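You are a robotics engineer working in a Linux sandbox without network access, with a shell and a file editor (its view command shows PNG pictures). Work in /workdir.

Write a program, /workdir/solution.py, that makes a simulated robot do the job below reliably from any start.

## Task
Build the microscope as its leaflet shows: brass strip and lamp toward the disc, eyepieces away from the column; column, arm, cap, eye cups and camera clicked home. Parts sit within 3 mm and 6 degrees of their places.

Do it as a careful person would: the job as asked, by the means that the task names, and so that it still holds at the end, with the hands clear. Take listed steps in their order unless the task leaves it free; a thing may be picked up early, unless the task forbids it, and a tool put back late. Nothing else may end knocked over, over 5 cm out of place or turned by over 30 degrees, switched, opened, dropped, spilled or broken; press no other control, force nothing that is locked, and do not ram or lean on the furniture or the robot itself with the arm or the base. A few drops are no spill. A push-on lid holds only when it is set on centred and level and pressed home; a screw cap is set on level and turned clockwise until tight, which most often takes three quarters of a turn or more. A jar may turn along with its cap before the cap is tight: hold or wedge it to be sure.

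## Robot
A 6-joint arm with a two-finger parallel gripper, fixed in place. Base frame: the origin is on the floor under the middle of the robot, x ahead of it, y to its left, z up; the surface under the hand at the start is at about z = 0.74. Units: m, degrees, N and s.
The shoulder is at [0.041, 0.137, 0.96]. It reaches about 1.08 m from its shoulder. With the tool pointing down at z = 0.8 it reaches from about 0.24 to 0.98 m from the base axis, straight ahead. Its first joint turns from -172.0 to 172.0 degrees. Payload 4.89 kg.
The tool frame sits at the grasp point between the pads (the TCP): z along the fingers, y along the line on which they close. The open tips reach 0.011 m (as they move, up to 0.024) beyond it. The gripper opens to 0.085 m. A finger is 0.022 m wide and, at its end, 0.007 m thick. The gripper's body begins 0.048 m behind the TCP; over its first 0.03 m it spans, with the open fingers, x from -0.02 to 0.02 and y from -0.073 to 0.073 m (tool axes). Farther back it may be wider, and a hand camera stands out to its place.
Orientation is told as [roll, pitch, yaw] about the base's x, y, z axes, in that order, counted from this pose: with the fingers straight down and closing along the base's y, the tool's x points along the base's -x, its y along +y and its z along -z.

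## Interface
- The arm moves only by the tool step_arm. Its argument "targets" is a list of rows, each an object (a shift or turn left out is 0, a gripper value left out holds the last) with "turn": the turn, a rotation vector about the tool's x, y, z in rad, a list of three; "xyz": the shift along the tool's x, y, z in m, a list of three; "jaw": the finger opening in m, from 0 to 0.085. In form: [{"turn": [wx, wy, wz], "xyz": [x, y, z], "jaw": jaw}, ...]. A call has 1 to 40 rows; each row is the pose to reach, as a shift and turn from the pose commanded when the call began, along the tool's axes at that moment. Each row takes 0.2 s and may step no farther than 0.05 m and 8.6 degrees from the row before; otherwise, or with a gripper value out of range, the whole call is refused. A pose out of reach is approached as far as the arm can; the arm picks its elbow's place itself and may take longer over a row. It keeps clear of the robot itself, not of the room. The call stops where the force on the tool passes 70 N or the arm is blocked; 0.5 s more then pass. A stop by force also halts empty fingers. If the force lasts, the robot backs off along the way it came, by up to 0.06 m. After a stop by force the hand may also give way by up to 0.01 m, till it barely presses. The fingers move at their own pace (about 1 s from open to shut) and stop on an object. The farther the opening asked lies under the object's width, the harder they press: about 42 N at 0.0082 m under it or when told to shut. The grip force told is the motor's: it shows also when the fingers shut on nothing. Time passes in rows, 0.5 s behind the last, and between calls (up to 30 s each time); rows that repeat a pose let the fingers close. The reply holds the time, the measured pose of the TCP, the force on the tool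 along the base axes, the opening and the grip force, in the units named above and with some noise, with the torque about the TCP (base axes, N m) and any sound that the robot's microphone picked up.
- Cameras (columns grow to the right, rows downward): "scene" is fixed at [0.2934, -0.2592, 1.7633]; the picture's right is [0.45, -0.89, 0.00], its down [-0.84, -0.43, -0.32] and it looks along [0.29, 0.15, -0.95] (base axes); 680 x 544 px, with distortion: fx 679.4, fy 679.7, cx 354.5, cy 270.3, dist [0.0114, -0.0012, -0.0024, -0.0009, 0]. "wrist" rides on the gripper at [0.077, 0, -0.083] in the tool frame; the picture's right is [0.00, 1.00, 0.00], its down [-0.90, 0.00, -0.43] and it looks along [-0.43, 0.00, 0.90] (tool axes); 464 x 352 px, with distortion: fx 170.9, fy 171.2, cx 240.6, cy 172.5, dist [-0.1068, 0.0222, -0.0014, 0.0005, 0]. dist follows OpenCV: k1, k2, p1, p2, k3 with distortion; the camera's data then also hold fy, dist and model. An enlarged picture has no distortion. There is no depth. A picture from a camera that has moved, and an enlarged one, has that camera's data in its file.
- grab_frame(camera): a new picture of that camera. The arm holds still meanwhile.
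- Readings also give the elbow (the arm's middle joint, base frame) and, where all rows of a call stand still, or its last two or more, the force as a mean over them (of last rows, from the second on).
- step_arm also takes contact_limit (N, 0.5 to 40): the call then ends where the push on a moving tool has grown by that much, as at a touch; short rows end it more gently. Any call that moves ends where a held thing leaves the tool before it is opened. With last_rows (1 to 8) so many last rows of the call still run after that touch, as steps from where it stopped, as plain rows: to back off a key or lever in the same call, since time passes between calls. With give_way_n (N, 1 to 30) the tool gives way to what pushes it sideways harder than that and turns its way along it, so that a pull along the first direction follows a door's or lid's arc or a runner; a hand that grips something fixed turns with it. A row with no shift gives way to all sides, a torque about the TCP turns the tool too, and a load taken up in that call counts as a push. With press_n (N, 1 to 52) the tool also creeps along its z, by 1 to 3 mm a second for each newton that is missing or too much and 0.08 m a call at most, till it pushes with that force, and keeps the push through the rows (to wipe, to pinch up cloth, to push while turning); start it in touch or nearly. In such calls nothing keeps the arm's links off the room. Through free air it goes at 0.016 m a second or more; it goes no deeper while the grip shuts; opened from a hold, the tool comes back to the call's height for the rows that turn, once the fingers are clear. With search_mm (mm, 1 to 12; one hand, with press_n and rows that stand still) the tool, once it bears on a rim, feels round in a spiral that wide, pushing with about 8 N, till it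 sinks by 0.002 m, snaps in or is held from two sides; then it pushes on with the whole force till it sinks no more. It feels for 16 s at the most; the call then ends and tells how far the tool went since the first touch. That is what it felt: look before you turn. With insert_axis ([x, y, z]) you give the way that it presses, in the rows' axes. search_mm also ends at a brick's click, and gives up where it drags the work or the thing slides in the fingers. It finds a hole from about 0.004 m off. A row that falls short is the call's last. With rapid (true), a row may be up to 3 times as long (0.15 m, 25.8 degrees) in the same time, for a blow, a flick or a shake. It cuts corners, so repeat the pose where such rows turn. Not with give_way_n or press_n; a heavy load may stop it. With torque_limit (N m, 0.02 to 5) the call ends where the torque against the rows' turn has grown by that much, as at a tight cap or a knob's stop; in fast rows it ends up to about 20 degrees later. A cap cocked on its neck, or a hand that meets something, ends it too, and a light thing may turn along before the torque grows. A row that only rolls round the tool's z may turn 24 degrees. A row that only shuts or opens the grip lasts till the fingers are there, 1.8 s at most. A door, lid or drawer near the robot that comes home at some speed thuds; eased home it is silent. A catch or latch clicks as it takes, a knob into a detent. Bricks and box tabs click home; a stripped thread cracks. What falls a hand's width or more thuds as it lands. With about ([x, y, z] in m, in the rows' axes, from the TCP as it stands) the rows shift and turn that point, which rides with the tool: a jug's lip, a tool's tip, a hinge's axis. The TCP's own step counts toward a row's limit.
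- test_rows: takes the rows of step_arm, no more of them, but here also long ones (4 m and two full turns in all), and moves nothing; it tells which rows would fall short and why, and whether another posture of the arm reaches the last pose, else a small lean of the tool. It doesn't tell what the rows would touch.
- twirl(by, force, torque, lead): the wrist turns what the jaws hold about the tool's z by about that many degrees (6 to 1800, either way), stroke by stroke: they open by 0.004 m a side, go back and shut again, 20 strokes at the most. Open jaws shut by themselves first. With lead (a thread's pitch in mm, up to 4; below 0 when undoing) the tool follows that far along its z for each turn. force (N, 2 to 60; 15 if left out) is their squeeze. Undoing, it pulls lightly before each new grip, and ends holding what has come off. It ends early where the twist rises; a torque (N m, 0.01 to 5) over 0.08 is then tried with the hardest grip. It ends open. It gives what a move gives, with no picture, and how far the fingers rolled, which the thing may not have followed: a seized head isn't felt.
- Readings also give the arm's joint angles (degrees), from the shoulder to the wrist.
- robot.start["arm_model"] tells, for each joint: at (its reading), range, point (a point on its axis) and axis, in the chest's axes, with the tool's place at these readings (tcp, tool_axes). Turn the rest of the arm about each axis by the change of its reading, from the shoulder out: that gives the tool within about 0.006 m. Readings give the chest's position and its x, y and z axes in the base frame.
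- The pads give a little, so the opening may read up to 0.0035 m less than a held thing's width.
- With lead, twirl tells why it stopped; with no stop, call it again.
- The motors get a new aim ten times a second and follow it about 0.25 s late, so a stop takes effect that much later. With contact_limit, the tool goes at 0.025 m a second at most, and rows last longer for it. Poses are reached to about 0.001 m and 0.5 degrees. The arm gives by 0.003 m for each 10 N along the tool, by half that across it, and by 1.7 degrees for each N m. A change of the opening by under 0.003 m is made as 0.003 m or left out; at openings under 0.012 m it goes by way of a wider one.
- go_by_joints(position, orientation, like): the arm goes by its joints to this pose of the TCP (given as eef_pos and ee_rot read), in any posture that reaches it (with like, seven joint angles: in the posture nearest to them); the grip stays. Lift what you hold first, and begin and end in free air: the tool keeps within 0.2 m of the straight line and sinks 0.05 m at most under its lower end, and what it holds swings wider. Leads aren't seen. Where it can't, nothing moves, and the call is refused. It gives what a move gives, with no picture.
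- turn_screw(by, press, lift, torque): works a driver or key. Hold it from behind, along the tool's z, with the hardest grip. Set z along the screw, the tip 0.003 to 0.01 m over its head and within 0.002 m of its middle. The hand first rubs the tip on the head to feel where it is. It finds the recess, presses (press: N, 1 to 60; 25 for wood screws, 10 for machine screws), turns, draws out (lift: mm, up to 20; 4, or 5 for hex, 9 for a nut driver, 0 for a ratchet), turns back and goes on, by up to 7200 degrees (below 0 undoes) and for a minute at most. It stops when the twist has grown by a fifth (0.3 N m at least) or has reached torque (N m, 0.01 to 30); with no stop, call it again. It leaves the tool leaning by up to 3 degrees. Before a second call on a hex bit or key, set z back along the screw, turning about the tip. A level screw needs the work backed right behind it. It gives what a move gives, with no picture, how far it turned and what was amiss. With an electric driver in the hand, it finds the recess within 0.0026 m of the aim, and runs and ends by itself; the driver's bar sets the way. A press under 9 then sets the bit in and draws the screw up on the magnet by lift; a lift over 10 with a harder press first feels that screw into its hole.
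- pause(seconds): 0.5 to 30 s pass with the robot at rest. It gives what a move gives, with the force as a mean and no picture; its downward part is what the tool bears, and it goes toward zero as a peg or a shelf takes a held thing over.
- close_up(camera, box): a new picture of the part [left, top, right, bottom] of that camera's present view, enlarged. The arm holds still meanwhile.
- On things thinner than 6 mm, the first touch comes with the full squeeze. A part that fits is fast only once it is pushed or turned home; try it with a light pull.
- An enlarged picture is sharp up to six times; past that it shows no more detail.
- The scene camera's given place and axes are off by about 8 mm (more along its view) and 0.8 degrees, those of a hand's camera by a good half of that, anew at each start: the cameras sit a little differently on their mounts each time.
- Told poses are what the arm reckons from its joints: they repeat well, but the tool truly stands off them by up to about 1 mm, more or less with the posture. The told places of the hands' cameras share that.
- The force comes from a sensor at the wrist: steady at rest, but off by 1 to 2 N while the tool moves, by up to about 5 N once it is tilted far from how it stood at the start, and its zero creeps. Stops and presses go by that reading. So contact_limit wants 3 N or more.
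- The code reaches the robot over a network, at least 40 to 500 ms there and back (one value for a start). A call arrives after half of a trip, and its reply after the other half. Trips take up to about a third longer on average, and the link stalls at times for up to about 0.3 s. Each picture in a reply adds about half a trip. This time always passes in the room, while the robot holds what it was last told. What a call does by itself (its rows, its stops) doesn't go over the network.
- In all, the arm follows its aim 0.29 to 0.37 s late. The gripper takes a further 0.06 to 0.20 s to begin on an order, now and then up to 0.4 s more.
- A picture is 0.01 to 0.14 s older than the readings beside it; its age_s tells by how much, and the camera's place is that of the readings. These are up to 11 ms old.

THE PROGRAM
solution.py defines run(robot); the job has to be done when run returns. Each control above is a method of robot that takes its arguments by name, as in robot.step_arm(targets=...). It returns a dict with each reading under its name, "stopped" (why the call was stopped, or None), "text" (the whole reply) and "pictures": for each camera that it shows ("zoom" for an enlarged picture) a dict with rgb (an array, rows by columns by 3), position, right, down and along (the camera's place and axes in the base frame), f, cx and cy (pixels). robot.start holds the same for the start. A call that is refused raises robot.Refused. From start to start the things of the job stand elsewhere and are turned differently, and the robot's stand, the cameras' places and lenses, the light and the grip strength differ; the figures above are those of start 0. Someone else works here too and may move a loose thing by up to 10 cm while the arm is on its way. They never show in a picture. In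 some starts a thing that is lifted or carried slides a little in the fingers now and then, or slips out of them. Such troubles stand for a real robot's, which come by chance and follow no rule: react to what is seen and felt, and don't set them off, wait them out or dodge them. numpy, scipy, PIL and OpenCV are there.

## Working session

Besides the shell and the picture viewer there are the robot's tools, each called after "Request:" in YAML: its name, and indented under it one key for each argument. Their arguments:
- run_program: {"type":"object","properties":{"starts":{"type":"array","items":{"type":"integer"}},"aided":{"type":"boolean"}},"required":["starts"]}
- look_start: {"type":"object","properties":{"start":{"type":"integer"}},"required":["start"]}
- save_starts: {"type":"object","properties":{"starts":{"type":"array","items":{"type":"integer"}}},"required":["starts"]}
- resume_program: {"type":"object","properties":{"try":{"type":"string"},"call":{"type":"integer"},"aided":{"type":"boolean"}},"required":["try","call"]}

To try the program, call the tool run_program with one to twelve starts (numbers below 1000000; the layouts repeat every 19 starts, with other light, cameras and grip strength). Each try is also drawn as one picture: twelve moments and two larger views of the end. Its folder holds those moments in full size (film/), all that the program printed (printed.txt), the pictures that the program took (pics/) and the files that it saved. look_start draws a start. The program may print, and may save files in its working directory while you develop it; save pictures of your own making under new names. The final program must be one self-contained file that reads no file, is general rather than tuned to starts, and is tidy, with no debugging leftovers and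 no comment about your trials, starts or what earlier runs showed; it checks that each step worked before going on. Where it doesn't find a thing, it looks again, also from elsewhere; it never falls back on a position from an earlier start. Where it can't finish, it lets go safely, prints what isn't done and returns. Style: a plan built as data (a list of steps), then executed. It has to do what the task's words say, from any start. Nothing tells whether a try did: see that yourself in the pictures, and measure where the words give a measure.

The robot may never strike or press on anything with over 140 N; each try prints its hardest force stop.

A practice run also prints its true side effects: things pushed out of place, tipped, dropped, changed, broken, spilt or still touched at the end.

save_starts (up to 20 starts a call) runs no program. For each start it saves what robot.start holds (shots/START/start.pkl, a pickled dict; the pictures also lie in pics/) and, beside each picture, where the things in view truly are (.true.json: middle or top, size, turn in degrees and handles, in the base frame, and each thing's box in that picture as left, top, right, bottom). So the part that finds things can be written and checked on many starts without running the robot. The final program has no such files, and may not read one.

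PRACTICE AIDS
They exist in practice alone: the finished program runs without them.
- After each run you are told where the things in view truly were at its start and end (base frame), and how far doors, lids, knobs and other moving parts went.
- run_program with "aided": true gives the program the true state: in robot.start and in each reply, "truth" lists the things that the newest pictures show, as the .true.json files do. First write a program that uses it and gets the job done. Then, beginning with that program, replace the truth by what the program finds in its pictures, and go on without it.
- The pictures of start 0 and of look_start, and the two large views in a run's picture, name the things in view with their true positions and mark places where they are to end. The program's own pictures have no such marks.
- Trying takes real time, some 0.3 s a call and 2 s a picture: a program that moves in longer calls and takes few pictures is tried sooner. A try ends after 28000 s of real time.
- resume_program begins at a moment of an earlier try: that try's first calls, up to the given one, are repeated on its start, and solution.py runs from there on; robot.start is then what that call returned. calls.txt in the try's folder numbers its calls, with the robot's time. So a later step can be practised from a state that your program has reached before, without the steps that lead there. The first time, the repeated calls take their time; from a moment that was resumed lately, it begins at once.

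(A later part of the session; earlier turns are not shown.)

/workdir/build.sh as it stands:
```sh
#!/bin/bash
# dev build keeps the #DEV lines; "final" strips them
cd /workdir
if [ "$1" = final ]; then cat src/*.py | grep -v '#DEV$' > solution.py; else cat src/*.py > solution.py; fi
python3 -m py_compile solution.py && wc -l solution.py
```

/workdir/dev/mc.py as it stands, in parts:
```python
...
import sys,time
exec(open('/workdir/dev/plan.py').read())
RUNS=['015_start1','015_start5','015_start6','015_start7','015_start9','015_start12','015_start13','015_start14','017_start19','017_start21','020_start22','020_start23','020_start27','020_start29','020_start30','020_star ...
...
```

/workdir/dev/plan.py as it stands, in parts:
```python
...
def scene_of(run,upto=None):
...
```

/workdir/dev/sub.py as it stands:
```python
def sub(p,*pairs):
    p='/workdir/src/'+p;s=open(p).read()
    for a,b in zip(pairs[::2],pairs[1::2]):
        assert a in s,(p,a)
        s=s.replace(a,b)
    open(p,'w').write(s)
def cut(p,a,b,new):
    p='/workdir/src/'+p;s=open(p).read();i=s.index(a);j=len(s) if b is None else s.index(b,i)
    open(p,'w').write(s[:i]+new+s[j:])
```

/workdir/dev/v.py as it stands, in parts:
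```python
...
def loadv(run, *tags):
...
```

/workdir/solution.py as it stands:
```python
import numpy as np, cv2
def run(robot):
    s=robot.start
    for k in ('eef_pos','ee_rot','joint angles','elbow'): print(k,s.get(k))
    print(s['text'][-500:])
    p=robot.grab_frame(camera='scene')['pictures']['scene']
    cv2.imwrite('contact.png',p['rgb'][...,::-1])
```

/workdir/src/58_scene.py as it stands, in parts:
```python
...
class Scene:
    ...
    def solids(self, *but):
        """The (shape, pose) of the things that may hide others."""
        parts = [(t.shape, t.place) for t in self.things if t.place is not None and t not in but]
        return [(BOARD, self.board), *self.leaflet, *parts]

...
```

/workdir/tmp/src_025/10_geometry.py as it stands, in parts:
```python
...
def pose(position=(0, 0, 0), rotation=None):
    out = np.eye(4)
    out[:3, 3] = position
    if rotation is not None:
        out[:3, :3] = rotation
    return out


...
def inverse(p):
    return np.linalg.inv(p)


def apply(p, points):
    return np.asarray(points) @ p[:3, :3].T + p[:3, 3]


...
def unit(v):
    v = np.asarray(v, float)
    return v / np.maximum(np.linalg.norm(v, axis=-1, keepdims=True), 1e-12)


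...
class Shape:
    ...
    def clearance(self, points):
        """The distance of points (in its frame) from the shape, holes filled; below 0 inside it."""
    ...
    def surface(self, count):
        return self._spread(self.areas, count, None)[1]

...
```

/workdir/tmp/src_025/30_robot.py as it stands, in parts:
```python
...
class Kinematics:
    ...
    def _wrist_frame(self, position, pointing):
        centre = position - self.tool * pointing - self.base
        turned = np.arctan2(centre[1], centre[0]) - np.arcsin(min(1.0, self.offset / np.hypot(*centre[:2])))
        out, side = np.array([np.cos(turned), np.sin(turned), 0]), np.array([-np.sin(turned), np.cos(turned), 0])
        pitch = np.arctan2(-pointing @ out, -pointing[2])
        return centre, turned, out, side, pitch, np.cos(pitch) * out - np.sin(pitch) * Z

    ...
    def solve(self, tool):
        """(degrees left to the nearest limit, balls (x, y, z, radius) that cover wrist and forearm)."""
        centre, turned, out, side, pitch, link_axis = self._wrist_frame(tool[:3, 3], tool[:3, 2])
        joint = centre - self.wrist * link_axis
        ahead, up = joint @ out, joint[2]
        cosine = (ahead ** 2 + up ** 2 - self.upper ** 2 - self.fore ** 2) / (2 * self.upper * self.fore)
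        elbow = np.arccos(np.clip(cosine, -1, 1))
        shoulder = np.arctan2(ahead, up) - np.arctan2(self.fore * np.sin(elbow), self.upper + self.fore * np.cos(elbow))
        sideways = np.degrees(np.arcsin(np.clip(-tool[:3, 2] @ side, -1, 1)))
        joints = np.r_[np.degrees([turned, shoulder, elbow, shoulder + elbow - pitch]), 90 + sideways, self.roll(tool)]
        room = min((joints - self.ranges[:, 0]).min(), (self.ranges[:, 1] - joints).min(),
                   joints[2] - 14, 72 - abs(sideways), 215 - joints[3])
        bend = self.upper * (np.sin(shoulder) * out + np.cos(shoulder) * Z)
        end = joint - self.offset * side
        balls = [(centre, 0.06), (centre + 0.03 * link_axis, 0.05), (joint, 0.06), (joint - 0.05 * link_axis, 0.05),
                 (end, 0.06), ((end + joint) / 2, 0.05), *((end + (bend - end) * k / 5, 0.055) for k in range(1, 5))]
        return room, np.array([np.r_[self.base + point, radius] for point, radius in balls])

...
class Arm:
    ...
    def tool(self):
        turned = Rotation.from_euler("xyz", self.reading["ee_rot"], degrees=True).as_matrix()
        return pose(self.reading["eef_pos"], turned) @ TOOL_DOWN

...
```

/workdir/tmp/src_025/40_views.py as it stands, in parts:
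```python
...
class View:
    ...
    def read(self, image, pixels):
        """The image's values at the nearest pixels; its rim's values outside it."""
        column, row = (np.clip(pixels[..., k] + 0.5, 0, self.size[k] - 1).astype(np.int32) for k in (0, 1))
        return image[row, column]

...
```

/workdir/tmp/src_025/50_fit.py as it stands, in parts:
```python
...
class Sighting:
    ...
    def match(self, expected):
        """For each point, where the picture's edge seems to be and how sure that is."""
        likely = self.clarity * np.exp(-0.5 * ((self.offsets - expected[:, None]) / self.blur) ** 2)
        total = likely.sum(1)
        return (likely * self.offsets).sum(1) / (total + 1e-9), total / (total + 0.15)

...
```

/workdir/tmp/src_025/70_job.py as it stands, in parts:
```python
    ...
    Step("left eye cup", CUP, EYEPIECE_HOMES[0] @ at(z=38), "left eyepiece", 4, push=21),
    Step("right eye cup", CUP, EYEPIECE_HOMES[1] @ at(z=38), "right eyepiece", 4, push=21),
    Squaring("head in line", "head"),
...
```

View /workdir/runs/026_start3/contact.png

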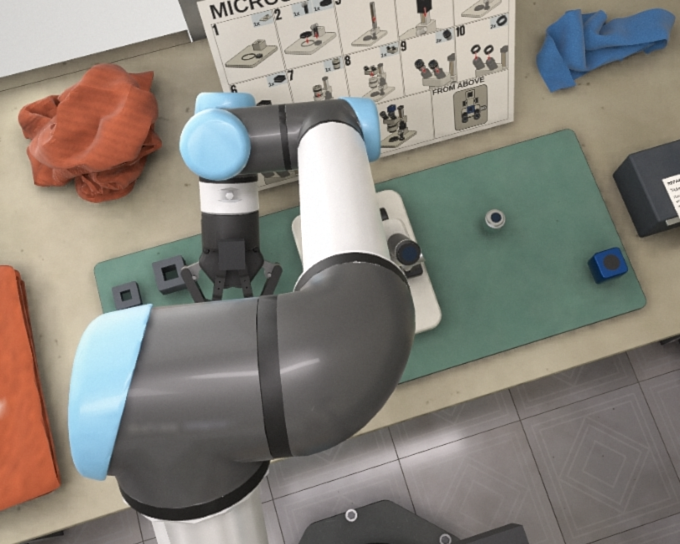

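```bash
cd /workdir && ./build.sh && cat > tmp/g7.py <<'EOF'
exec(open('/workdir/dev/plan.py').read())
def rep(job,tool):
    sc=job.scene;K=job.arm.kinematics
    room,balls=K.solve(tool)
    centre,turned,out,side,pitch,link=K._wrist_frame(tool[:3,3],tool[:3,2])
    end=balls[4,:3];fore=unit(balls[6,:3]-end)
    print('room',room,'end',end,'joint',balls[2,:3])
    for s,p in sc.solids():
        name=next((k for k,x in globals().items() if x is s or getattr(x,'shape',None) is s),'clutter')
        P=apply(p,np.r_[s.surface(4000),s.points]);d=P-end
        a=d@side;rad=np.linalg.norm(d-np.outer(np.clip(a,0,.134),side),axis=1);k=rad.argmin()
        if rad[k]<.1: print('  axis',name,'dist %.1f'%(rad[k]*1000),'side %.1f'%(a[k]*1000),'along fore %.1f'%(d[k]@fore*1000))
        a2=d@fore;rad=np.linalg.norm(d-np.outer(np.clip(a2,0,.39),fore),axis=1);k=rad.argmin()
        if rad[k]<.1: print('  fore',name,'dist %.1f'%(rad[k]*1000),'side %.1f'%(a[k]*1000),'along fore %.1f'%(d[k]@fore*1000))
        cl=[(s.clearance(apply(inverse(p),b[None,:3]))[0]-b[3])*1000 for b in balls]
        if min(cl)<30: print('  balls',name,np.round(cl,1))
job=scene_of('023_start47');rep(job,loadv('023_start47','v023')[0].tool)
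job=scene_of('025_start3','right eye cup')
rep(job,pose([0.5238, 0.0669, 0.8183],Rotation.from_euler('xyz',[-16.9, -59.2, -177.8],degrees=True).as_matrix())@TOOL_DOWN)
EOF
python3 tmp/g7.py
```

```text
2294 solution.py
[   0.0]    leaflet [0.62 0.44 0.29 0.33 0.28] [ 740.07 -211.44  739.79] -86.2
room 58.278633441197705 end [0.62 0.15 1.  ] joint [0.59 0.28 1.  ]
  axis COLUMN dist 63.5 side 28.3 along fore -45.5
  fore COLUMN dist 69.4 side 27.8 along fore -45.8
  balls COLUMN [ 78.  107.   48.3  70.7   9.2  17.3  79.6 154.1 230.6 308. ]
[   0.0]    leaflet [0.74 0.46 0.47 0.35 0.32] [ 727.77 -217.23  740.37] -90.4
room 1.8801471933212497 end [ 0.65 -0.12  1.02] joint [0.68 0.01 1.02]
  balls LEAFLET [ 35.3  20.  119.5 171.7 140.7 139.5 221.9 298.2 374.4 450.6]
  axis COLUMN dist 70.6 side -5.0 along fore -35.6
  fore COLUMN dist 70.6 side -5.0 along fore -35.6
  balls COLUMN [ 90.8 107.2  95.6 129.7  10.6  50.6  68.  136.8 210.9 286.9]
  axis CAP dist 62.4 side -3.0 along fore -32.2
  fore CAP dist 62.4 side -3.0 along fore -32.2
  balls CAP [ 86.4 106.5  88.2 121.5   2.2  41.9  59.2 127.7 201.9 278.1]
```

```bash
cd /workdir && cat dev/plans.py; (python3 dev/plans.py 0 > tmp/plans_old0.txt 2>&1 & python3 dev/plans.py 1 > tmp/plans_old1.txt 2>&1; wait); cat tmp/plans_old0.txt tmp/plans_old1.txt | cut -c1-250
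```

```text
"""the plans of all steps in all layouts"""
exec(open('/workdir/dev/mc.py').read().split("if __name__")[0])
log=lambda *a:None
for run in RUNS[int(sys.argv[1])::2]:
    job=scene_of(run);sc=job.scene
    print(run,'clutter',len(sc.clutter),[ (np.round(apply(inverse(sc.board),p[:3,3])[:2]*1000),np.round(np.ptp(s.points,axis=0)[:2]*1000)) for s,p in getattr(sc,'firm_clutter',[])],flush=True)
    for st in PLAN:
        if not isinstance(st,Step): continue
        if not job.loose(st): print(run,st.name,'MISSING');break
        t0=time.time();c,d=job.choose(st);t=c.thing
        print(run,st.name,d,f'{c.cost:.2f}',np.round(c.grasp.tool[:3,3]*1000),np.round(c.grasp.tool[:3,2],2),round(c.grasp.width*1000),f'| {time.time()-t0:.1f}s',flush=True)
        t.place=job.seat(st);job.note_built(st,t)
015_start1 clutter 4 [(array([490.,  10.]), array([124., 156.]))]
015_start1 stage disc True 0.73 [ 0.  0. 24.] [-0.  0. -1.] 58 | 0.7s
015_start1 lamp True 4.43 [17.  0. 40.] [-0.87  0.   -0.5 ] 14 | 0.5s
015_start1 column True 0.06 [  0.  -0. 184.] [ 0. -0. -1.] 20 | 0.2s
015_start1 sleeve True 2.59 [-9.  0. 44.] [ 0.62 -0.   -0.79] 34 | 1.6s
015_start1 focus arm True 1.50 [ -0. -14.  41.] [ 0.    0.5  -0.87] 44 | 0.5s
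015_start1 column cap True 0.47 [ 0.  0. 27.] [-0.  0. -1.] 28 | 0.1s
015_start1 zoom body True 0.03 [ 0. -0. 68.] [ 0.  0. -1.] 55 | 0.5s
015_start1 head True 0.27 [ 0.  0. 49.] [ 0. -0. -1.] 56 | 0.1s
015_start1 left eyepiece True 0.67 [ 0.  0. 46.] [ 0. -0. -1.] 30 | 2.6s
015_start1 right eyepiece True 0.69 [ 0.  0. 46.] [-0.  0. -1.] 30 | 1.3s
015_start1 left eye cup True 0.52 [ 0.  0. 26.] [-0.  0. -1.] 33 | 0.6s
015_start1 right eye cup True 0.56 [ 0.  0. 26.] [-0.  0. -1.] 33 | 0.2s
015_start1 camera adapter True 0.08 [ 0.  0. 42.] [ 0. -0. -1.] 29 | 0.4s
015_start1 camera True 0.13 [ 0.  0. 41.] [-0.  0. -1.] 40 | 0.1s
015_start6 clutter 4 [(array([506.,  10.]), array([132., 124.]))]
015_start6 stage disc True 0.78 [ 0. -0. 24.] [-0. -0. -1.] 58 | 0.5s
015_start6 lamp True 0.21 [ 6. -0. 75.] [-0. -0. -1.] 18 | 0.1s
015_start6 column True 0.08 [  0.   0. 184.] [-0.  0. -1.] 20 | 0.1s
015_start6 sleeve True 2.88 [ 0. -9. 44.] [-0.    0.62 -0.79] 34 | 1.3s
015_start6 focus arm True 1.49 [ 0. 14. 41.] [-0.   -0.5  -0.87] 44 | 0.5s
015_start6 column cap True 0.41 [ 0. -0. 27.] [-0.  0. -1.] 28 | 0.0s
015_start6 zoom body True 2.06 [-0. 10. 72.] [-0.   -0.71 -0.71] 55 | 0.7s
015_start6 head True 0.21 [ 0.  0. 49.] [ 0.  0. -1.] 56 | 0.0s
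015_start6 left eyepiece True 0.69 [-0. -0. 46.] [ 0.  0. -1.] 30 | 2.1s
015_start6 right eyepiece True 0.68 [-0.  0. 46.] [ 0.  0. -1.] 30 | 1.0s
015_start6 left eye cup True 0.55 [ 0.  0. 26.] [-0.  0. -1.] 33 | 0.5s
015_start6 right eye cup True 0.71 [ 0.  0. 26.] [-0.  0. -1.] 33 | 0.3s
015_start6 camera adapter True 0.09 [ 0.  0. 42.] [ 0. -0. -1.] 29 | 0.3s
015_start6 camera True 0.15 [ 0.  0. 41.] [ 0.  0. -1.] 40 | 0.1s
015_start9 clutter 4 [(array([504.,  10.]), array([124., 128.]))]
015_start9 stage disc True 0.92 [-0.  0. 24.] [ 0.  0. -1.] 58 | 0.8s
015_start9 lamp False 9.59 [-2. 19. 55.] [ 0. -1. -0.] 32 | 3.5s
015_start9 column True 0.08 [ -0.   0. 184.] [-0. -0. -1.] 20 | 0.1s
015_start9 sleeve True 2.89 [-9. -0. 44.] [ 0.62 -0.   -0.79] 34 | 2.0s
015_start9 focus arm True 1.47 [ 0. 14. 41.] [-0.   -0.5  -0.87] 44 | 0.4s
015_start9 column cap True 0.57 [-0.  0. 27.] [-0.  0. -1.] 28 | 0.0s
015_start9 zoom body True 0.13 [ 0. -0. 68.] [-0.  0. -1.] 55 | 0.2s
015_start9 head True 0.33 [ 0.  0. 49.] [ 0.  0. -1.] 56 | 0.1s
015_start9 left eyepiece True 0.68 [ 0.  0. 46.] [ 0.  0. -1.] 30 | 2.4s
015_start9 right eyepiece True 0.69 [ 0.  0. 46.] [-0.  0. -1.] 30 | 1.5s
015_start9 left eye cup True 0.59 [ 0. -0. 26.] [ 0. -0. -1.] 33 | 0.9s
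015_start9 right eye cup True 0.57 [-0.  0. 26.] [-0. -0. -1.] 33 | 0.3s
015_start9 camera adapter True 0.05 [ 0. -0. 42.] [ 0. -0. -1.] 29 | 0.4s
015_start9 camera True 0.14 [ 0.  0. 41.] [ 0. -0. -1.] 40 | 0.1s
015_start13 clutter 4 [(array([486.,   6.]), array([156., 124.]))]
015_start13 stage disc True 0.73 [-0.  0. 24.] [ 0. -0. -1.] 58 | 0.5s
015_start13 lamp True 3.97 [21.  0. 66.] [-0.87  0.   -0.5 ] 18 | 0.3s
015_start13 column True 0.08 [  0.   0. 184.] [ 0.  0. -1.] 20 | 0.1s
015_start13 sleeve True 2.74 [ 0.  9. 44.] [-0.   -0.62 -0.79] 34 | 2.3s
015_start13 focus arm True 1.52 [-0. 14. 41.] [ 0.   -0.5  -0.87] 44 | 0.5s
015_start13 column cap True 0.46 [ 0.  0. 27.] [ 0. -0. -1.] 28 | 0.0s
015_start13 zoom body True 0.02 [-0.  0. 68.] [ 0. -0. -1.] 55 | 0.3s
015_start13 head True 0.32 [ 0.  0. 49.] [-0.  0. -1.] 56 | 0.0s
015_start13 left eyepiece True 0.69 [ 0.  0. 46.] [ 0. -0. -1.] 30 | 2.3s
015_start13 right eyepiece True 0.68 [ 0.  0. 46.] [ 0. -0. -1.] 30 | 1.1s
015_start13 left eye cup True 0.54 [ 0.  0. 26.] [ 0. -0. -1.] 33 | 0.6s
015_start13 right eye cup True 0.53 [ 0.  0. 26.] [ 0.  0. -1.] 33 | 0.4s
015_start13 camera adapter True 0.63 [ 3. -3. 42.] [-0.18  0.18 -0.97] 29 | 1.1s
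015_start13 camera True 0.15 [ 0.  0. 41.] [ 0.  0. -1.] 40 | 0.1s
017_start19 clutter 4 [(array([504.,  10.]), array([124., 128.]))]
017_start19 stage disc True 0.78 [ 0.  0. 24.] [ 0. -0. -1.] 58 | 0.6s
017_start19 lamp True 0.24 [ 6.  0. 75.] [ 0.  0. -1.] 18 | 0.2s
017_start19 column True 0.09 [ -0.  -0. 184.] [ 0. -0. -1.] 20 | 0.1s
017_start19 sleeve True 2.81 [-9.  0. 44.] [ 0.62 -0.   -0.79] 34 | 1.5s
017_start19 focus arm True 1.50 [ 0. 14. 41.] [ 0.   -0.5  -0.87] 44 | 0.5s
017_start19 column cap True 0.40 [-0.  0. 27.] [-0.  0. -1.] 28 | 0.0s
017_start19 zoom body True 0.02 [ 0.  0. 68.] [-0.  0. -1.] 55 | 0.3s
017_start19 head True 0.29 [-0.  0. 49.] [ 0.  0. -1.] 56 | 0.0s
017_start19 left eyepiece True 0.68 [ 0.  0. 46.] [ 0. -0. -1.] 30 | 2.3s
017_start19 right eyepiece True 0.68 [-0. -0. 46.] [-0.  0. -1.] 30 | 1.3s
017_start19 left eye cup True 0.54 [ 0. -0. 26.] [ 0. -0. -1.] 33 | 0.7s
017_start19 right eye cup True 0.53 [ 0. -0. 26.] [-0. -0. -1.] 33 | 0.4s
017_start19 camera adapter True 0.08 [ 0.  0. 42.] [-0. -0. -1.] 29 | 0.4s
017_start19 camera True 0.15 [ 0.  0. 41.] [ 0. -0. -1.] 40 | 0.1s
020_start22 clutter 4 [(array([504.,  10.]), array([128., 124.]))]
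020_start22 stage disc True 0.73 [-0.  0. 24.] [-0.  0. -1.] 58 | 0.6s
020_start22 lamp True 0.44 [ 6. -0. 75.] [-0. -0. -1.] 18 | 0.2s
020_start22 column True 0.07 [ -0.   0. 184.] [ 0.  0. -1.] 20 | 0.1s
020_start22 sleeve True 3.91 [ 0. -9. 44.] [ 0.    0.62 -0.79] 34 | 2.1s
020_start22 focus arm True 1.48 [ 0. 14. 41.] [ 0.   -0.5  -0.87] 44 | 0.5s
020_start22 column cap True 0.37 [-0. -0. 27.] [ 0. -0. -1.] 28 | 0.1s
020_start22 zoom body True 0.08 [ 0.  0. 68.] [-0.  0. -1.] 55 | 0.3s
020_start22 head True 0.30 [ 0.  0. 49.] [-0. -0. -1.] 56 | 0.1s
020_start22 left eyepiece True 0.69 [-0. -0. 46.] [-0.  0. -1.] 30 | 2.1s
020_start22 right eyepiece True 0.68 [ 0.  0. 46.] [ 0.  0. -1.] 30 | 1.1s
020_start22 left eye cup True 0.54 [ 0.  0. 26.] [ 0. -0. -1.] 33 | 0.7s
020_start22 right eye cup True 0.57 [ 0. -0. 26.] [ 0.  0. -1.] 33 | 0.4s
020_start22 camera adapter True 0.12 [ 0.  0. 42.] [-0.  0. -1.] 29 | 0.4s
020_start22 camera True 0.15 [ 0.  0. 41.] [-0. -0. -1.] 40 | 0.1s
020_start27 clutter 4 [(array([492.,  10.]), array([124., 160.]))]
020_start27 stage disc True 0.75 [ 0.  0. 24.] [-0.  0. -1.] 58 | 0.6s
020_start27 lamp True 0.46 [ 6.  0. 75.] [-0.  0. -1.] 18 | 0.3s
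020_start27 column True 0.06 [  0.   0. 184.] [ 0.  0. -1.] 20 | 0.1s
020_start27 sleeve True 2.56 [-9.  0. 44.] [ 0.62  0.   -0.79] 34 | 1.0s
020_start27 focus arm True 1.46 [ -0. -14.  41.] [ 0.    0.5  -0.87] 44 | 0.4s
020_start27 column cap True 0.37 [-0.  0. 27.] [ 0. -0. -1.] 28 | 0.0s
020_start27 zoom body True 0.03 [ 0.  0. 68.] [ 0. -0. -1.] 55 | 0.3s
020_start27 head True 0.29 [ 0. -0. 49.] [-0.  0. -1.] 56 | 0.0s
020_start27 left eyepiece True 0.68 [ 0.  0. 46.] [-0.  0. -1.] 30 | 2.3s
020_start27 right eyepiece True 0.73 [ 0. -0. 46.] [ 0. -0. -1.] 30 | 1.2s
020_start27 left eye cup True 0.53 [ 0.  0. 26.] [ 0. -0. -1.] 33 | 0.5s
020_start27 right eye cup True 0.60 [ 0. -0. 26.] [ 0. -0. -1.] 33 | 0.2s
020_start27 camera adapter True 0.04 [ 0.  0. 42.] [-0. -0. -1.] 29 | 0.3s
020_start27 camera True 0.14 [ 0. -0. 41.] [ 0. -0. -1.] 40 | 0.1s
020_start30 clutter 4 [(array([490.,  10.]), array([124., 156.]))]
020_start30 stage disc True 0.75 [ 0. -0. 24.] [-0. -0. -1.] 58 | 0.5s
020_start30 lamp True 0.39 [ 6.  0. 75.] [ 0. -0. -1.] 18 | 0.2s
020_start30 column True 0.06 [ -0.   0. 184.] [ 0. -0. -1.] 20 | 0.1s
020_start30 sleeve True 2.67 [-9.  0. 44.] [ 0.62 -0.   -0.79] 34 | 1.3s
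020_start30 focus arm True 2.30 [-0. 14. 41.] [ 0.   -0.5  -0.87] 44 | 0.8s
020_start30 column cap True 0.44 [ 0.  0. 27.] [-0.  0. -1.] 28 | 0.0s
020_start30 zoom body True 0.07 [-0. -0. 68.] [ 0. -0. -1.] 55 | 0.3s
020_start30 head True 0.28 [ 0.  0. 49.] [ 0. -0. -1.] 56 | 0.0s
020_start30 left eyepiece True 0.68 [-0. -0. 46.] [-0. -0. -1.] 30 | 2.0s
020_start30 right eyepiece True 0.70 [ 0.  0. 46.] [-0. -0. -1.] 30 | 1.0s
020_start30 left eye cup True 0.52 [ 0.  0. 26.] [-0.  0. -1.] 33 | 0.5s
020_start30 right eye cup True 0.54 [ 0.  0. 26.] [ 0.  0. -1.] 33 | 0.3s
020_start30 camera adapter True 0.06 [ 0. -0. 42.] [ 0.  0. -1.] 29 | 0.3s
020_start30 camera True 0.14 [ 0.  0. 41.] [-0. -0. -1.] 40 | 0.0s
020_start35 clutter 4 [(array([492.,  10.]), array([124., 160.]))]
020_start35 stage disc MISSING
020_start37 clutter 4 [(array([492.,  10.]), array([124., 160.]))]
020_start37 stage disc True 0.76 [ 0. -0. 24.] [-0.  0. -1.] 58 | 0.5s
020_start37 lamp True 0.40 [ 6.  0. 75.] [ 0.  0. -1.] 18 | 0.2s
020_start37 column True 0.08 [  0.   0. 184.] [-0. -0. -1.] 20 | 0.1s
020_start37 sleeve True 2.56 [-9.  0. 44.] [ 0.62  0.   -0.79] 34 | 1.2s
020_start37 focus arm True 1.47 [ 0. 14. 41.] [-0.   -0.5  -0.87] 44 | 0.5s
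020_start37 column cap True 0.39 [-0.  0. 27.] [ 0. -0. -1.] 28 | 0.0s
020_start37 zoom body True 0.02 [-0.  0. 68.] [ 0.  0. -1.] 55 | 0.3s
020_start37 head True 0.37 [ 0.  0. 49.] [-0. -0. -1.] 56 | 0.1s
020_start37 left eyepiece True 0.68 [ 0.  0. 46.] [-0.  0. -1.] 30 | 2.5s
020_start37 right eyepiece True 0.69 [ 0. -0. 46.] [-0. -0. -1.] 30 | 1.2s
020_start37 left eye cup True 0.53 [ 0.  0. 26.] [-0.  0. -1.] 33 | 0.5s
020_start37 right eye cup True 0.54 [-0. -0. 26.] [-0. -0. -1.] 33 | 0.3s
020_start37 camera adapter True 0.05 [-0. -0. 42.] [ 0. -0. -1.] 29 | 0.3s
020_start37 camera True 0.11 [ 0.  0. 41.] [-0.  0. -1.] 40 | 0.1s
015_start5 clutter 4 [(array([490.,  10.]), array([124., 156.]))]
015_start5 stage disc True 0.76 [ 0.  0. 24.] [-0.  0. -1.] 58 | 1.1s
015_start5 lamp True 0.29 [ 6. -0. 75.] [ 0. -0. -1.] 18 | 0.3s
015_start5 column True 0.38 [  0.   0. 184.] [ 0.  0. -1.] 20 | 0.3s
015_start5 sleeve True 2.91 [-0.  9. 44.] [-0.   -0.62 -0.79] 34 | 2.0s
015_start5 focus arm True 2.05 [ 0. 14. 41.] [ 0.   -0.5  -0.87] 44 | 0.6s
015_start5 column cap True 0.37 [-0.  0. 27.] [-0.  0. -1.] 28 | 0.1s
015_start5 zoom body True 0.13 [ 0.  0. 68.] [-0. -0. -1.] 55 | 0.3s
015_start5 head True 0.33 [ 0.  0. 49.] [ 0. -0. -1.] 56 | 0.1s
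015_start5 left eyepiece True 0.95 [-5.  3. 51.] [ 0.22 -0.13 -0.97] 30 | 4.3s
015_start5 right eyepiece True 0.94 [ 0.  0. 46.] [-0.  0. -1.] 30 | 2.1s
015_start5 left eye cup True 1.05 [-3.  3. 27.] [ 0.18 -0.18 -0.97] 33 | 1.6s
015_start5 right eye cup True 1.09 [-4.  2. 27.] [ 0.22 -0.13 -0.97] 33 | 0.8s
015_start5 camera adapter True 0.12 [ 0.  0. 42.] [ 0.  0. -1.] 29 | 0.4s
015_start5 camera True 0.16 [ 0. -0. 41.] [-0. -0. -1.] 40 | 0.1s
015_start7 clutter 4 [(array([494.,  10.]), array([124., 156.]))]
015_start7 stage disc True 0.73 [-0.  0. 24.] [ 0. -0. -1.] 58 | 0.5s
015_start7 lamp True 0.54 [ 6.  0. 75.] [-0. -0. -1.] 18 | 0.3s
015_start7 column True 0.08 [ -0.   0. 184.] [ 0.  0. -1.] 20 | 0.1s
015_start7 sleeve True 3.24 [ 0.  9. 44.] [-0.   -0.62 -0.79] 34 | 1.9s
015_start7 focus arm True 1.99 [  0. -14.  41.] [-0.    0.5  -0.87] 44 | 0.4s
015_start7 column cap True 0.59 [ 0.  0. 27.] [ 0. -0. -1.] 28 | 0.1s
015_start7 zoom body True 0.03 [ 0.  0. 68.] [-0.  0. -1.] 55 | 0.5s
015_start7 head True 0.35 [-0.  0. 49.] [-0. -0. -1.] 56 | 0.1s
015_start7 left eyepiece True 0.87 [-0.  0. 46.] [-0.  0. -1.] 30 | 4.4s
015_start7 right eyepiece True 0.83 [ 0.  0. 46.] [ 0.  0. -1.] 30 | 1.1s
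015_start7 left eye cup True 0.67 [ 0. -0. 26.] [-0.  0. -1.] 33 | 0.6s
015_start7 right eye cup True 0.66 [ 0.  0. 26.] [ 0.  0. -1.] 33 | 0.3s
015_start7 camera adapter True 0.06 [-0.  0. 42.] [ 0. -0. -1.] 29 | 0.3s
015_start7 camera True 0.12 [ 0.  0. 41.] [-0.  0. -1.] 40 | 0.1s
015_start12 clutter 4 [(array([490.,  10.]), array([124., 156.]))]
015_start12 stage disc True 0.78 [ 0.  0. 24.] [-0. -0. -1.] 58 | 0.5s
015_start12 lamp True 1.01 [ 2.  0. 74.] [ 0.26 -0.   -0.97] 18 | 0.4s
015_start12 column True 0.09 [  0.   0. 184.] [-0. -0. -1.] 20 | 0.1s
015_start12 sleeve True 2.77 [ 0. -9. 44.] [ 0.    0.62 -0.79] 34 | 2.0s
015_start12 focus arm True 1.46 [  0. -14.  41.] [-0.    0.5  -0.87] 44 | 0.4s
015_start12 column cap True 0.44 [-0.  0. 27.] [-0.  0. -1.] 28 | 0.1s
015_start12 zoom body True 0.04 [ 0.  0. 68.] [-0.  0. -1.] 55 | 0.3s
015_start12 head True 0.44 [ 0.  0. 49.] [ 0. -0. -1.] 56 | 0.1s
015_start12 left eyepiece True 0.69 [ 0.  0. 46.] [-0. -0. -1.] 30 | 2.3s
015_start12 right eyepiece True 0.72 [ 0. -0. 46.] [ 0.  0. -1.] 30 | 1.0s
015_start12 left eye cup True 0.54 [ 0.  0. 26.] [-0.  0. -1.] 33 | 0.6s
015_start12 right eye cup True 0.62 [ 0.  0. 26.] [-0.  0. -1.] 33 | 0.3s
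015_start12 camera adapter True 0.04 [ 0.  0. 42.] [-0.  0. -1.] 29 | 0.4s
015_start12 camera True 0.39 [-0.  0. 41.] [ 0.  0. -1.] 40 | 0.0s
015_start14 clutter 4 [(array([492.,  10.]), array([124., 160.]))]
015_start14 stage disc True 0.82 [ 0. -0. 24.] [-0. -0. -1.] 58 | 0.6s
015_start14 lamp False 2.82 [ -2. -19.  55.] [-0.  1. -0.] 32 | 6.1s
015_start14 column True 0.07 [  0.   0. 184.] [-0.  0. -1.] 20 | 0.1s
015_start14 sleeve True 2.89 [ 0. -9. 44.] [-0.    0.62 -0.79] 34 | 0.8s
015_start14 focus arm True 1.47 [ 0. 14. 41.] [ 0.   -0.5  -0.87] 44 | 0.3s
015_start14 column cap True 0.38 [-0.  0. 27.] [ 0. -0. -1.] 28 | 0.0s
015_start14 zoom body True 2.05 [-0. 10. 72.] [-0.   -0.71 -0.71] 55 | 0.7s
015_start14 head True 1.68 [ 3.  0. 49.] [-0.26  0.   -0.97] 56 | 0.1s
015_start14 left eyepiece True 0.69 [ 0.  0. 46.] [-0. -0. -1.] 30 | 2.2s
015_start14 right eyepiece True 0.68 [-0.  0. 46.] [-0. -0. -1.] 30 | 1.1s
015_start14 left eye cup True 0.54 [ 0.  0. 26.] [ 0. -0. -1.] 33 | 0.5s
015_start14 right eye cup True 0.55 [ 0.  0. 26.] [ 0.  0. -1.] 33 | 0.3s
015_start14 camera adapter True 0.06 [ 0.  0. 42.] [ 0. -0. -1.] 29 | 0.3s
015_start14 camera True 0.16 [ 0.  0. 41.] [ 0. -0. -1.] 40 | 0.1s
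017_start21 clutter 5 [(array([440.,  10.]), array([124.,  56.])), (array([524.,  10.]), array([124.,  96.]))]
017_start21 stage disc True 0.76 [ 0.  0. 24.] [ 0. -0. -1.] 58 | 0.5s
017_start21 lamp True 0.28 [ 6. -0. 75.] [-0.  0. -1.] 18 | 0.2s
017_start21 column True 0.08 [  0.  -0. 184.] [-0. -0. -1.] 20 | 0.1s
017_start21 sleeve True 2.80 [-0. -9. 44.] [-0.    0.62 -0.79] 34 | 1.5s
017_start21 focus arm True 2.42 [  0. -14.  41.] [-0.    0.5  -0.87] 44 | 0.4s
017_start21 column cap True 0.41 [-0. -0. 27.] [ 0. -0. -1.] 28 | 0.0s
017_start21 zoom body True 0.01 [ 0.  0. 68.] [ 0. -0. -1.] 55 | 0.3s
017_start21 head True 0.27 [ 0.  0. 49.] [-0.  0. -1.] 56 | 0.0s
017_start21 left eyepiece True 0.71 [ 0.  0. 46.] [-0.  0. -1.] 30 | 2.3s
017_start21 right eyepiece True 0.76 [ 0. -0. 46.] [ 0. -0. -1.] 30 | 1.2s
017_start21 left eye cup True 0.59 [-0. -0. 26.] [-0. -0. -1.] 33 | 0.6s
017_start21 right eye cup True 0.54 [-0.  0. 26.] [ 0.  0. -1.] 33 | 0.3s
017_start21 camera adapter True 0.04 [ 0. -0. 42.] [-0.  0. -1.] 29 | 0.3s
017_start21 camera True 0.12 [-0.  0. 41.] [-0.  0. -1.] 40 | 0.1s
020_start23 clutter 4 [(array([486.,  10.]), array([156., 124.]))]
020_start23 stage disc True 0.76 [ 0. -0. 24.] [-0. -0. -1.] 58 | 0.6s
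020_start23 lamp True 0.31 [ 6.  0. 75.] [ 0.  0. -1.] 18 | 0.2s
020_start23 column True 0.08 [  0.   0. 184.] [-0.  0. -1.] 20 | 0.1s
020_start23 sleeve True 2.64 [-9. -0. 44.] [ 0.62 -0.   -0.79] 34 | 1.5s
020_start23 focus arm True 1.46 [ 0. 14. 41.] [-0.   -0.5  -0.87] 44 | 0.4s
020_start23 column cap True 0.44 [ 0.  0. 27.] [ 0. -0. -1.] 28 | 0.0s
020_start23 zoom body True 0.01 [ 0.  0. 68.] [ 0. -0. -1.] 55 | 0.3s
020_start23 head True 0.39 [-0.  0. 49.] [-0.  0. -1.] 56 | 0.1s
020_start23 left eyepiece True 0.69 [ 0.  0. 46.] [ 0. -0. -1.] 30 | 2.2s
020_start23 right eyepiece True 0.74 [-0.  0. 46.] [ 0.  0. -1.] 30 | 1.1s
020_start23 left eye cup True 0.52 [ 0. -0. 26.] [ 0. -0. -1.] 33 | 0.5s
020_start23 right eye cup True 0.59 [-0.  0. 26.] [-0. -0. -1.] 33 | 0.3s
020_start23 camera adapter True 0.08 [ 0.  0. 42.] [ 0.  0. -1.] 29 | 0.4s
020_start23 camera True 0.14 [ 0. -0. 41.] [-0. -0. -1.] 40 | 0.1s
020_start29 clutter 4 [(array([504.,  14.]), array([124., 160.]))]
020_start29 stage disc True 0.81 [ 0.  0. 24.] [ 0.  0. -1.] 58 | 0.6s
020_start29 lamp True 0.47 [ 6.  0. 75.] [-0. -0. -1.] 18 | 0.3s
020_start29 column True 0.07 [  0.   0. 184.] [-0.  0. -1.] 20 | 0.1s
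020_start29 sleeve True 2.64 [-9.  0. 44.] [ 0.62 -0.   -0.79] 34 | 1.7s
020_start29 focus arm True 2.07 [-0. 14. 41.] [-0.   -0.5  -0.87] 44 | 0.8s
020_start29 column cap True 0.35 [ 0.  0. 27.] [ 0.  0. -1.] 28 | 0.0s
020_start29 zoom body True 0.02 [ 0.  0. 68.] [ 0. -0. -1.] 55 | 0.3s
020_start29 head True 0.29 [-0.  0. 49.] [ 0. -0. -1.] 56 | 0.0s
020_start29 left eyepiece True 0.70 [ 0. -0. 46.] [ 0. -0. -1.] 30 | 2.3s
020_start29 right eyepiece True 0.68 [ 0. -0. 46.] [-0. -0. -1.] 30 | 1.3s
020_start29 left eye cup True 0.56 [ 0.  0. 26.] [ 0.  0. -1.] 33 | 0.7s
020_start29 right eye cup True 0.52 [ 0. -0. 26.] [ 0. -0. -1.] 33 | 0.3s
020_start29 camera adapter True 0.06 [ 0.  0. 42.] [ 0. -0. -1.] 29 | 0.4s
020_start29 camera True 0.15 [ 0. -0. 41.] [ 0. -0. -1.] 40 | 0.1s
020_start34 clutter 4 [(array([492.,  10.]), array([124., 160.]))]
020_start34 stage disc True 0.83 [ 0.  0. 24.] [-0.  0. -1.] 58 | 0.6s
020_start34 lamp True 0.70 [ 6.  0. 75.] [ 0. -0. -1.] 18 | 0.4s
020_start34 column True 0.08 [  0.  -0. 184.] [ 0.  0. -1.] 20 | 0.1s
020_start34 sleeve True 2.38 [ 0. -9. 44.] [-0.    0.62 -0.79] 34 | 1.7s
020_start34 focus arm True 1.46 [  0. -14.  41.] [-0.    0.5  -0.87] 44 | 0.4s
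020_start34 column cap True 0.36 [ 0.  0. 27.] [-0. -0. -1.] 28 | 0.0s
020_start34 zoom body True 0.03 [ 0.  0. 68.] [-0. -0. -1.] 55 | 0.3s
020_start34 head True 0.40 [ 0.  0. 49.] [-0. -0. -1.] 56 | 0.1s
020_start34 left eyepiece True 0.68 [ 0.  0. 46.] [ 0. -0. -1.] 30 | 2.2s
020_start34 right eyepiece True 0.69 [-0.  0. 46.] [ 0.  0. -1.] 30 | 1.1s
020_start34 left eye cup True 0.53 [ 0.  0. 26.] [-0.  0. -1.] 33 | 0.6s
020_start34 right eye cup True 0.57 [-0.  0. 26.] [ 0. -0. -1.] 33 | 0.2s
020_start34 camera adapter True 0.03 [ 0. -0. 42.] [ 0. -0. -1.] 29 | 0.4s
020_start34 camera True 0.03 [-0.  0. 41.] [-0. -0. -1.] 40 | 0.0s
020_start36 clutter 4 [(array([492.,  10.]), array([124., 160.]))]
020_start36 stage disc True 0.75 [-0.  0. 24.] [-0.  0. -1.] 58 | 0.6s
020_start36 lamp True 0.35 [ 6.  0. 75.] [-0.  0. -1.] 18 | 0.2s
020_start36 column True 0.07 [  0.   0. 184.] [-0.  0. -1.] 20 | 0.1s
020_start36 sleeve True 4.00 [11. -0. 42.] [-0.79  0.   -0.62] 34 | 1.7s
020_start36 focus arm True 1.45 [ 0. 14. 41.] [-0.   -0.5  -0.87] 44 | 0.4s
020_start36 column cap True 0.38 [ 0. -0. 27.] [ 0. -0. -1.] 28 | 0.1s
020_start36 zoom body True 0.03 [ 0. -0. 68.] [-0.  0. -1.] 55 | 0.3s
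020_start36 head True 0.33 [ 0.  0. 49.] [ 0. -0. -1.] 56 | 0.0s
020_start36 left eyepiece True 0.75 [ 0.  0. 46.] [-0.  0. -1.] 30 | 2.3s
020_start36 right eyepiece True 0.68 [ 0.  0. 46.] [ 0. -0. -1.] 30 | 1.2s
020_start36 left eye cup True 0.54 [ 0.  0. 26.] [ 0.  0. -1.] 33 | 0.5s
020_start36 right eye cup True 0.53 [ 0.  0. 26.] [-0.  0. -1.] 33 | 0.3s
020_start36 camera adapter True 0.07 [ 0. -0. 42.] [ 0.  0. -1.] 29 | 0.3s
020_start36 camera True 0.15 [ 0.  0. 41.] [ 0. -0. -1.] 40 | 0.1s
```

```bash
cd /workdir && cat > tmp/e1.py <<'EOF'
exec(open('/workdir/dev/sub.py').read())
sub('30_robot.py',
'''        balls = [(centre, 0.06), (centre + 0.03 * link_axis, 0.05), (joint, 0.06), (joint - 0.05 * link_axis, 0.05),
                 (end, 0.06), ((end + joint) / 2, 0.05), *((end + (bend - end) * k / 5, 0.055) for k in range(1, 5))]
''','''        balls = [(centre + 0.04 * tool[:3, 2], 0.052), (centre + 0.03 * link_axis, 0.055),
                 *((point, 0.064) for point in np.linspace(centre, joint - 0.03 * link_axis, 4)),
                 *((point, 0.075) for point in np.linspace(end - 0.01 * side, (end + joint) / 2, 3)),
                 *((point, 0.07) for point in np.linspace(end, bend, 9)[1:6])]
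''')
EOF
python3 tmp/e1.py; ./build.sh; (python3 dev/plans.py 0 > tmp/plans_new0.txt 2>&1 & python3 dev/plans.py 1 > tmp/plans_new1.txt 2>&1; wait); cat > tmp/pd.py <<'EOF'
import re,sys
def rd(t):
    d={}
    for k in (0,1):
        for l in open(f'/workdir/tmp/plans_{t}{k}.txt'):
            m=re.match(r'(\S+) (.*?) (True|False) (\S+) (.*)\|',l)
            if m: d[m[1],m[2]]=(m[3],float(m[4]),m[5])
            elif 'clutter' not in l: print(t,l.strip()[:200])
    return d
a,b=rd(sys.argv[1]),rd(sys.argv[2])
for k in a:
    if k not in b or abs(a[k][1]-b[k][1])>0.15 or a[k][0]!=b[k][0]: print(k,a[k],b.get(k))
EOF
python3 tmp/pd.py old new
```

```text
2296 solution.py
old 020_start35 stage disc MISSING
new 020_start35 stage disc MISSING
('015_start9', 'lamp') ('False', 9.59, '[-2. 19. 55.] [ 0. -1. -0.] 32 ') ('False', 10.42, '[-0. 19. 29.] [-0.   -0.97 -0.26] 14 ')
('020_start22', 'camera adapter') ('True', 0.12, '[ 0.  0. 42.] [-0.  0. -1.] 29 ') ('True', 0.39, '[ 0.  0. 42.] [-0.  0. -1.] 29 ')
```

```bash
cd /workdir && ./build.sh final && awk 'length>120{print FILENAME": "FNR": "length}' solution.py | wc -l; awk 'length>120{print FNR": "$0}' solution.py; python3 - <<'EOF'
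import ast,re,collections
src=open('/workdir/solution.py').read();t=ast.parse(src)
words=collections.Counter(re.findall(r'[A-Za-z_]\w*',src))
defs=set()
for n in ast.walk(t):
    if isinstance(n,(ast.FunctionDef,ast.ClassDef)): defs.add(n.name)
    elif isinstance(n,ast.Name) and isinstance(n.ctx,ast.Store): defs.add(n.id)
    elif isinstance(n,ast.Attribute) and isinstance(n.ctx,ast.Store): defs.add(n.attr)
    elif isinstance(n,ast.arg): defs.add(n.arg)
    elif isinstance(n,ast.alias): defs.add(n.asname or n.name)
print('once:',[d for d in defs if words[d]<2])
for f in ast.walk(t):
    if isinstance(f,ast.FunctionDef):
        st={n.id for n in ast.walk(f) if isinstance(n,ast.Name) and isinstance(n.ctx,ast.Store)}|{a.arg for a in f.args.args}
        ld={n.id for n in ast.walk(f) if isinstance(n,ast.Name) and isinstance(n.ctx,ast.Load)}
        u=st-ld-{'_','self'}
        if u: print(f.name,u)
attrs_st={n.attr for n in ast.walk(t) if isinstance(n,ast.Attribute) and isinstance(n.ctx,ast.Store)}
attrs_ld={n.attr for n in ast.walk(t) if isinstance(n,ast.Attribute) and isinstance(n.ctx,ast.Load)}
print('attrs',attrs_st-attrs_ld)
meths={n.name for c in ast.walk(t) if isinstance(c,ast.ClassDef) for n in c.body if isinstance(n,ast.FunctionDef)}
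print('meths',meths-attrs_ld)
EOF
```

```text
2235 solution.py
19
348:         *(Site((0, 0, z), 14, across, bite, 0.2) for z in (8, 24, 30, 36) for across in (0, 90) for bite in (4.0, 8.0))),
391:     (15.07, 32.75, DARK), (15.07, 36.85, DARK), (13.06, 37.95, DARK), (13.06, 42, DARK), (9, 42, GLASS), (0, 42, GLASS))),
395: CUP = Kind("eye cup", Shape(lathe((13.9, 0, DARK), (16.55, 0, DARK), (16.55, 14, DARK), (13.4, 14, DARK), (13.9, 0, DARK))),
400:     0, all_round(0, Site((0, 0, 28), 29.2), Site((0, 0, 30), 29.2, bite=4.0, cost=0.5)) + end_to_end(41, 0, 6), (ON_SIDE, UPSIDE_DOWN))
404:     4, all_round(4, Site((0, 0, 28), 40), Site((0, 0, 23), 40, bite=-8.0, cost=1.0)) + end_to_end(40, 0, 8), (ON_SIDE, UPSIDE_DOWN))
413:                 *(block(half, 0.1, 0, low, high, WHITE, place=LEANING @ at(y=-1.5)) for half, low, high in PRINTED_FRAMES))
664:             box = np.r_[np.maximum(low + cell * index - overlap, 0), np.minimum(low + cell * index + cell + overlap, self.size)]
884:     return (rgb[..., 1] > 1.13 * rgb[..., 0] + 2) & (rgb[..., 1] > 0.98 * rgb[..., 2]) & (rgb[..., 1] < 1.35 * rgb[..., 2])
967:         layers = np.r_[np.round(np.arctan2(along[:, 1], along[:, 0]) * DIRECTIONS / np.pi) % DIRECTIONS, DIRECTIONS + tones]
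968:         local, offsets = apply(inverse(camera), middles[inside]).astype(np.float32), (offsets @ camera[:3, :3]).astype(np.float32)
972:         values = cv2.remap(self.maps.reshape(-1, view.size[0]), columns, rows + (layers * view.size[1]).astype(np.float32),
1137:         return all((other.clearance(apply(inverse(where), skin)) < -2 * MM).mean() < 0.15 for other, where in self.solids())
1180:         doubts = (0.1 * ramp(abs(self.gap_under(shape, place)), 1.5 * MM, 8 * MM), 0.05 * (thing.kind.canonical(place)[2, 2] < 0.9999),
1457:             cost += 2 * self.blindness(hover, rim) + ramp(angle_between(apply(hover, EYE) - goal.mouth, goal.out), 55, 85)
1478:                 cost = grasp.cost + goal.cost + (0 if in_hand else self.recall(id(grasp), lambda: self.pick_cost(grasp)))
1497:         grasps = [Grasp(g.tool, g.width, g.cost + self.cramp([self.thing.place @ g.tool], g.width)) for g in self.grasps()]
1724:             views.append(self.look(apply(board, [(x + dx, y, 0) for dx in (-0.27, 0, 0.27) for y in (-0.22, 0.28)]), 2.4))
1793:         quality, place = refit(FOOT.shape, foot.place, views, others, spread(1, 0.1, 0.02, 0.5), spread(6, 0.1, 0.02, 5))
2000:             hidden = self.held.shape.hides(apply(to_part @ tool, self.camera.mount[:3, 3]), apply(to_part, [goal.mouth]))
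once: ['run']
attrs set()
meths {'__init__'}
```

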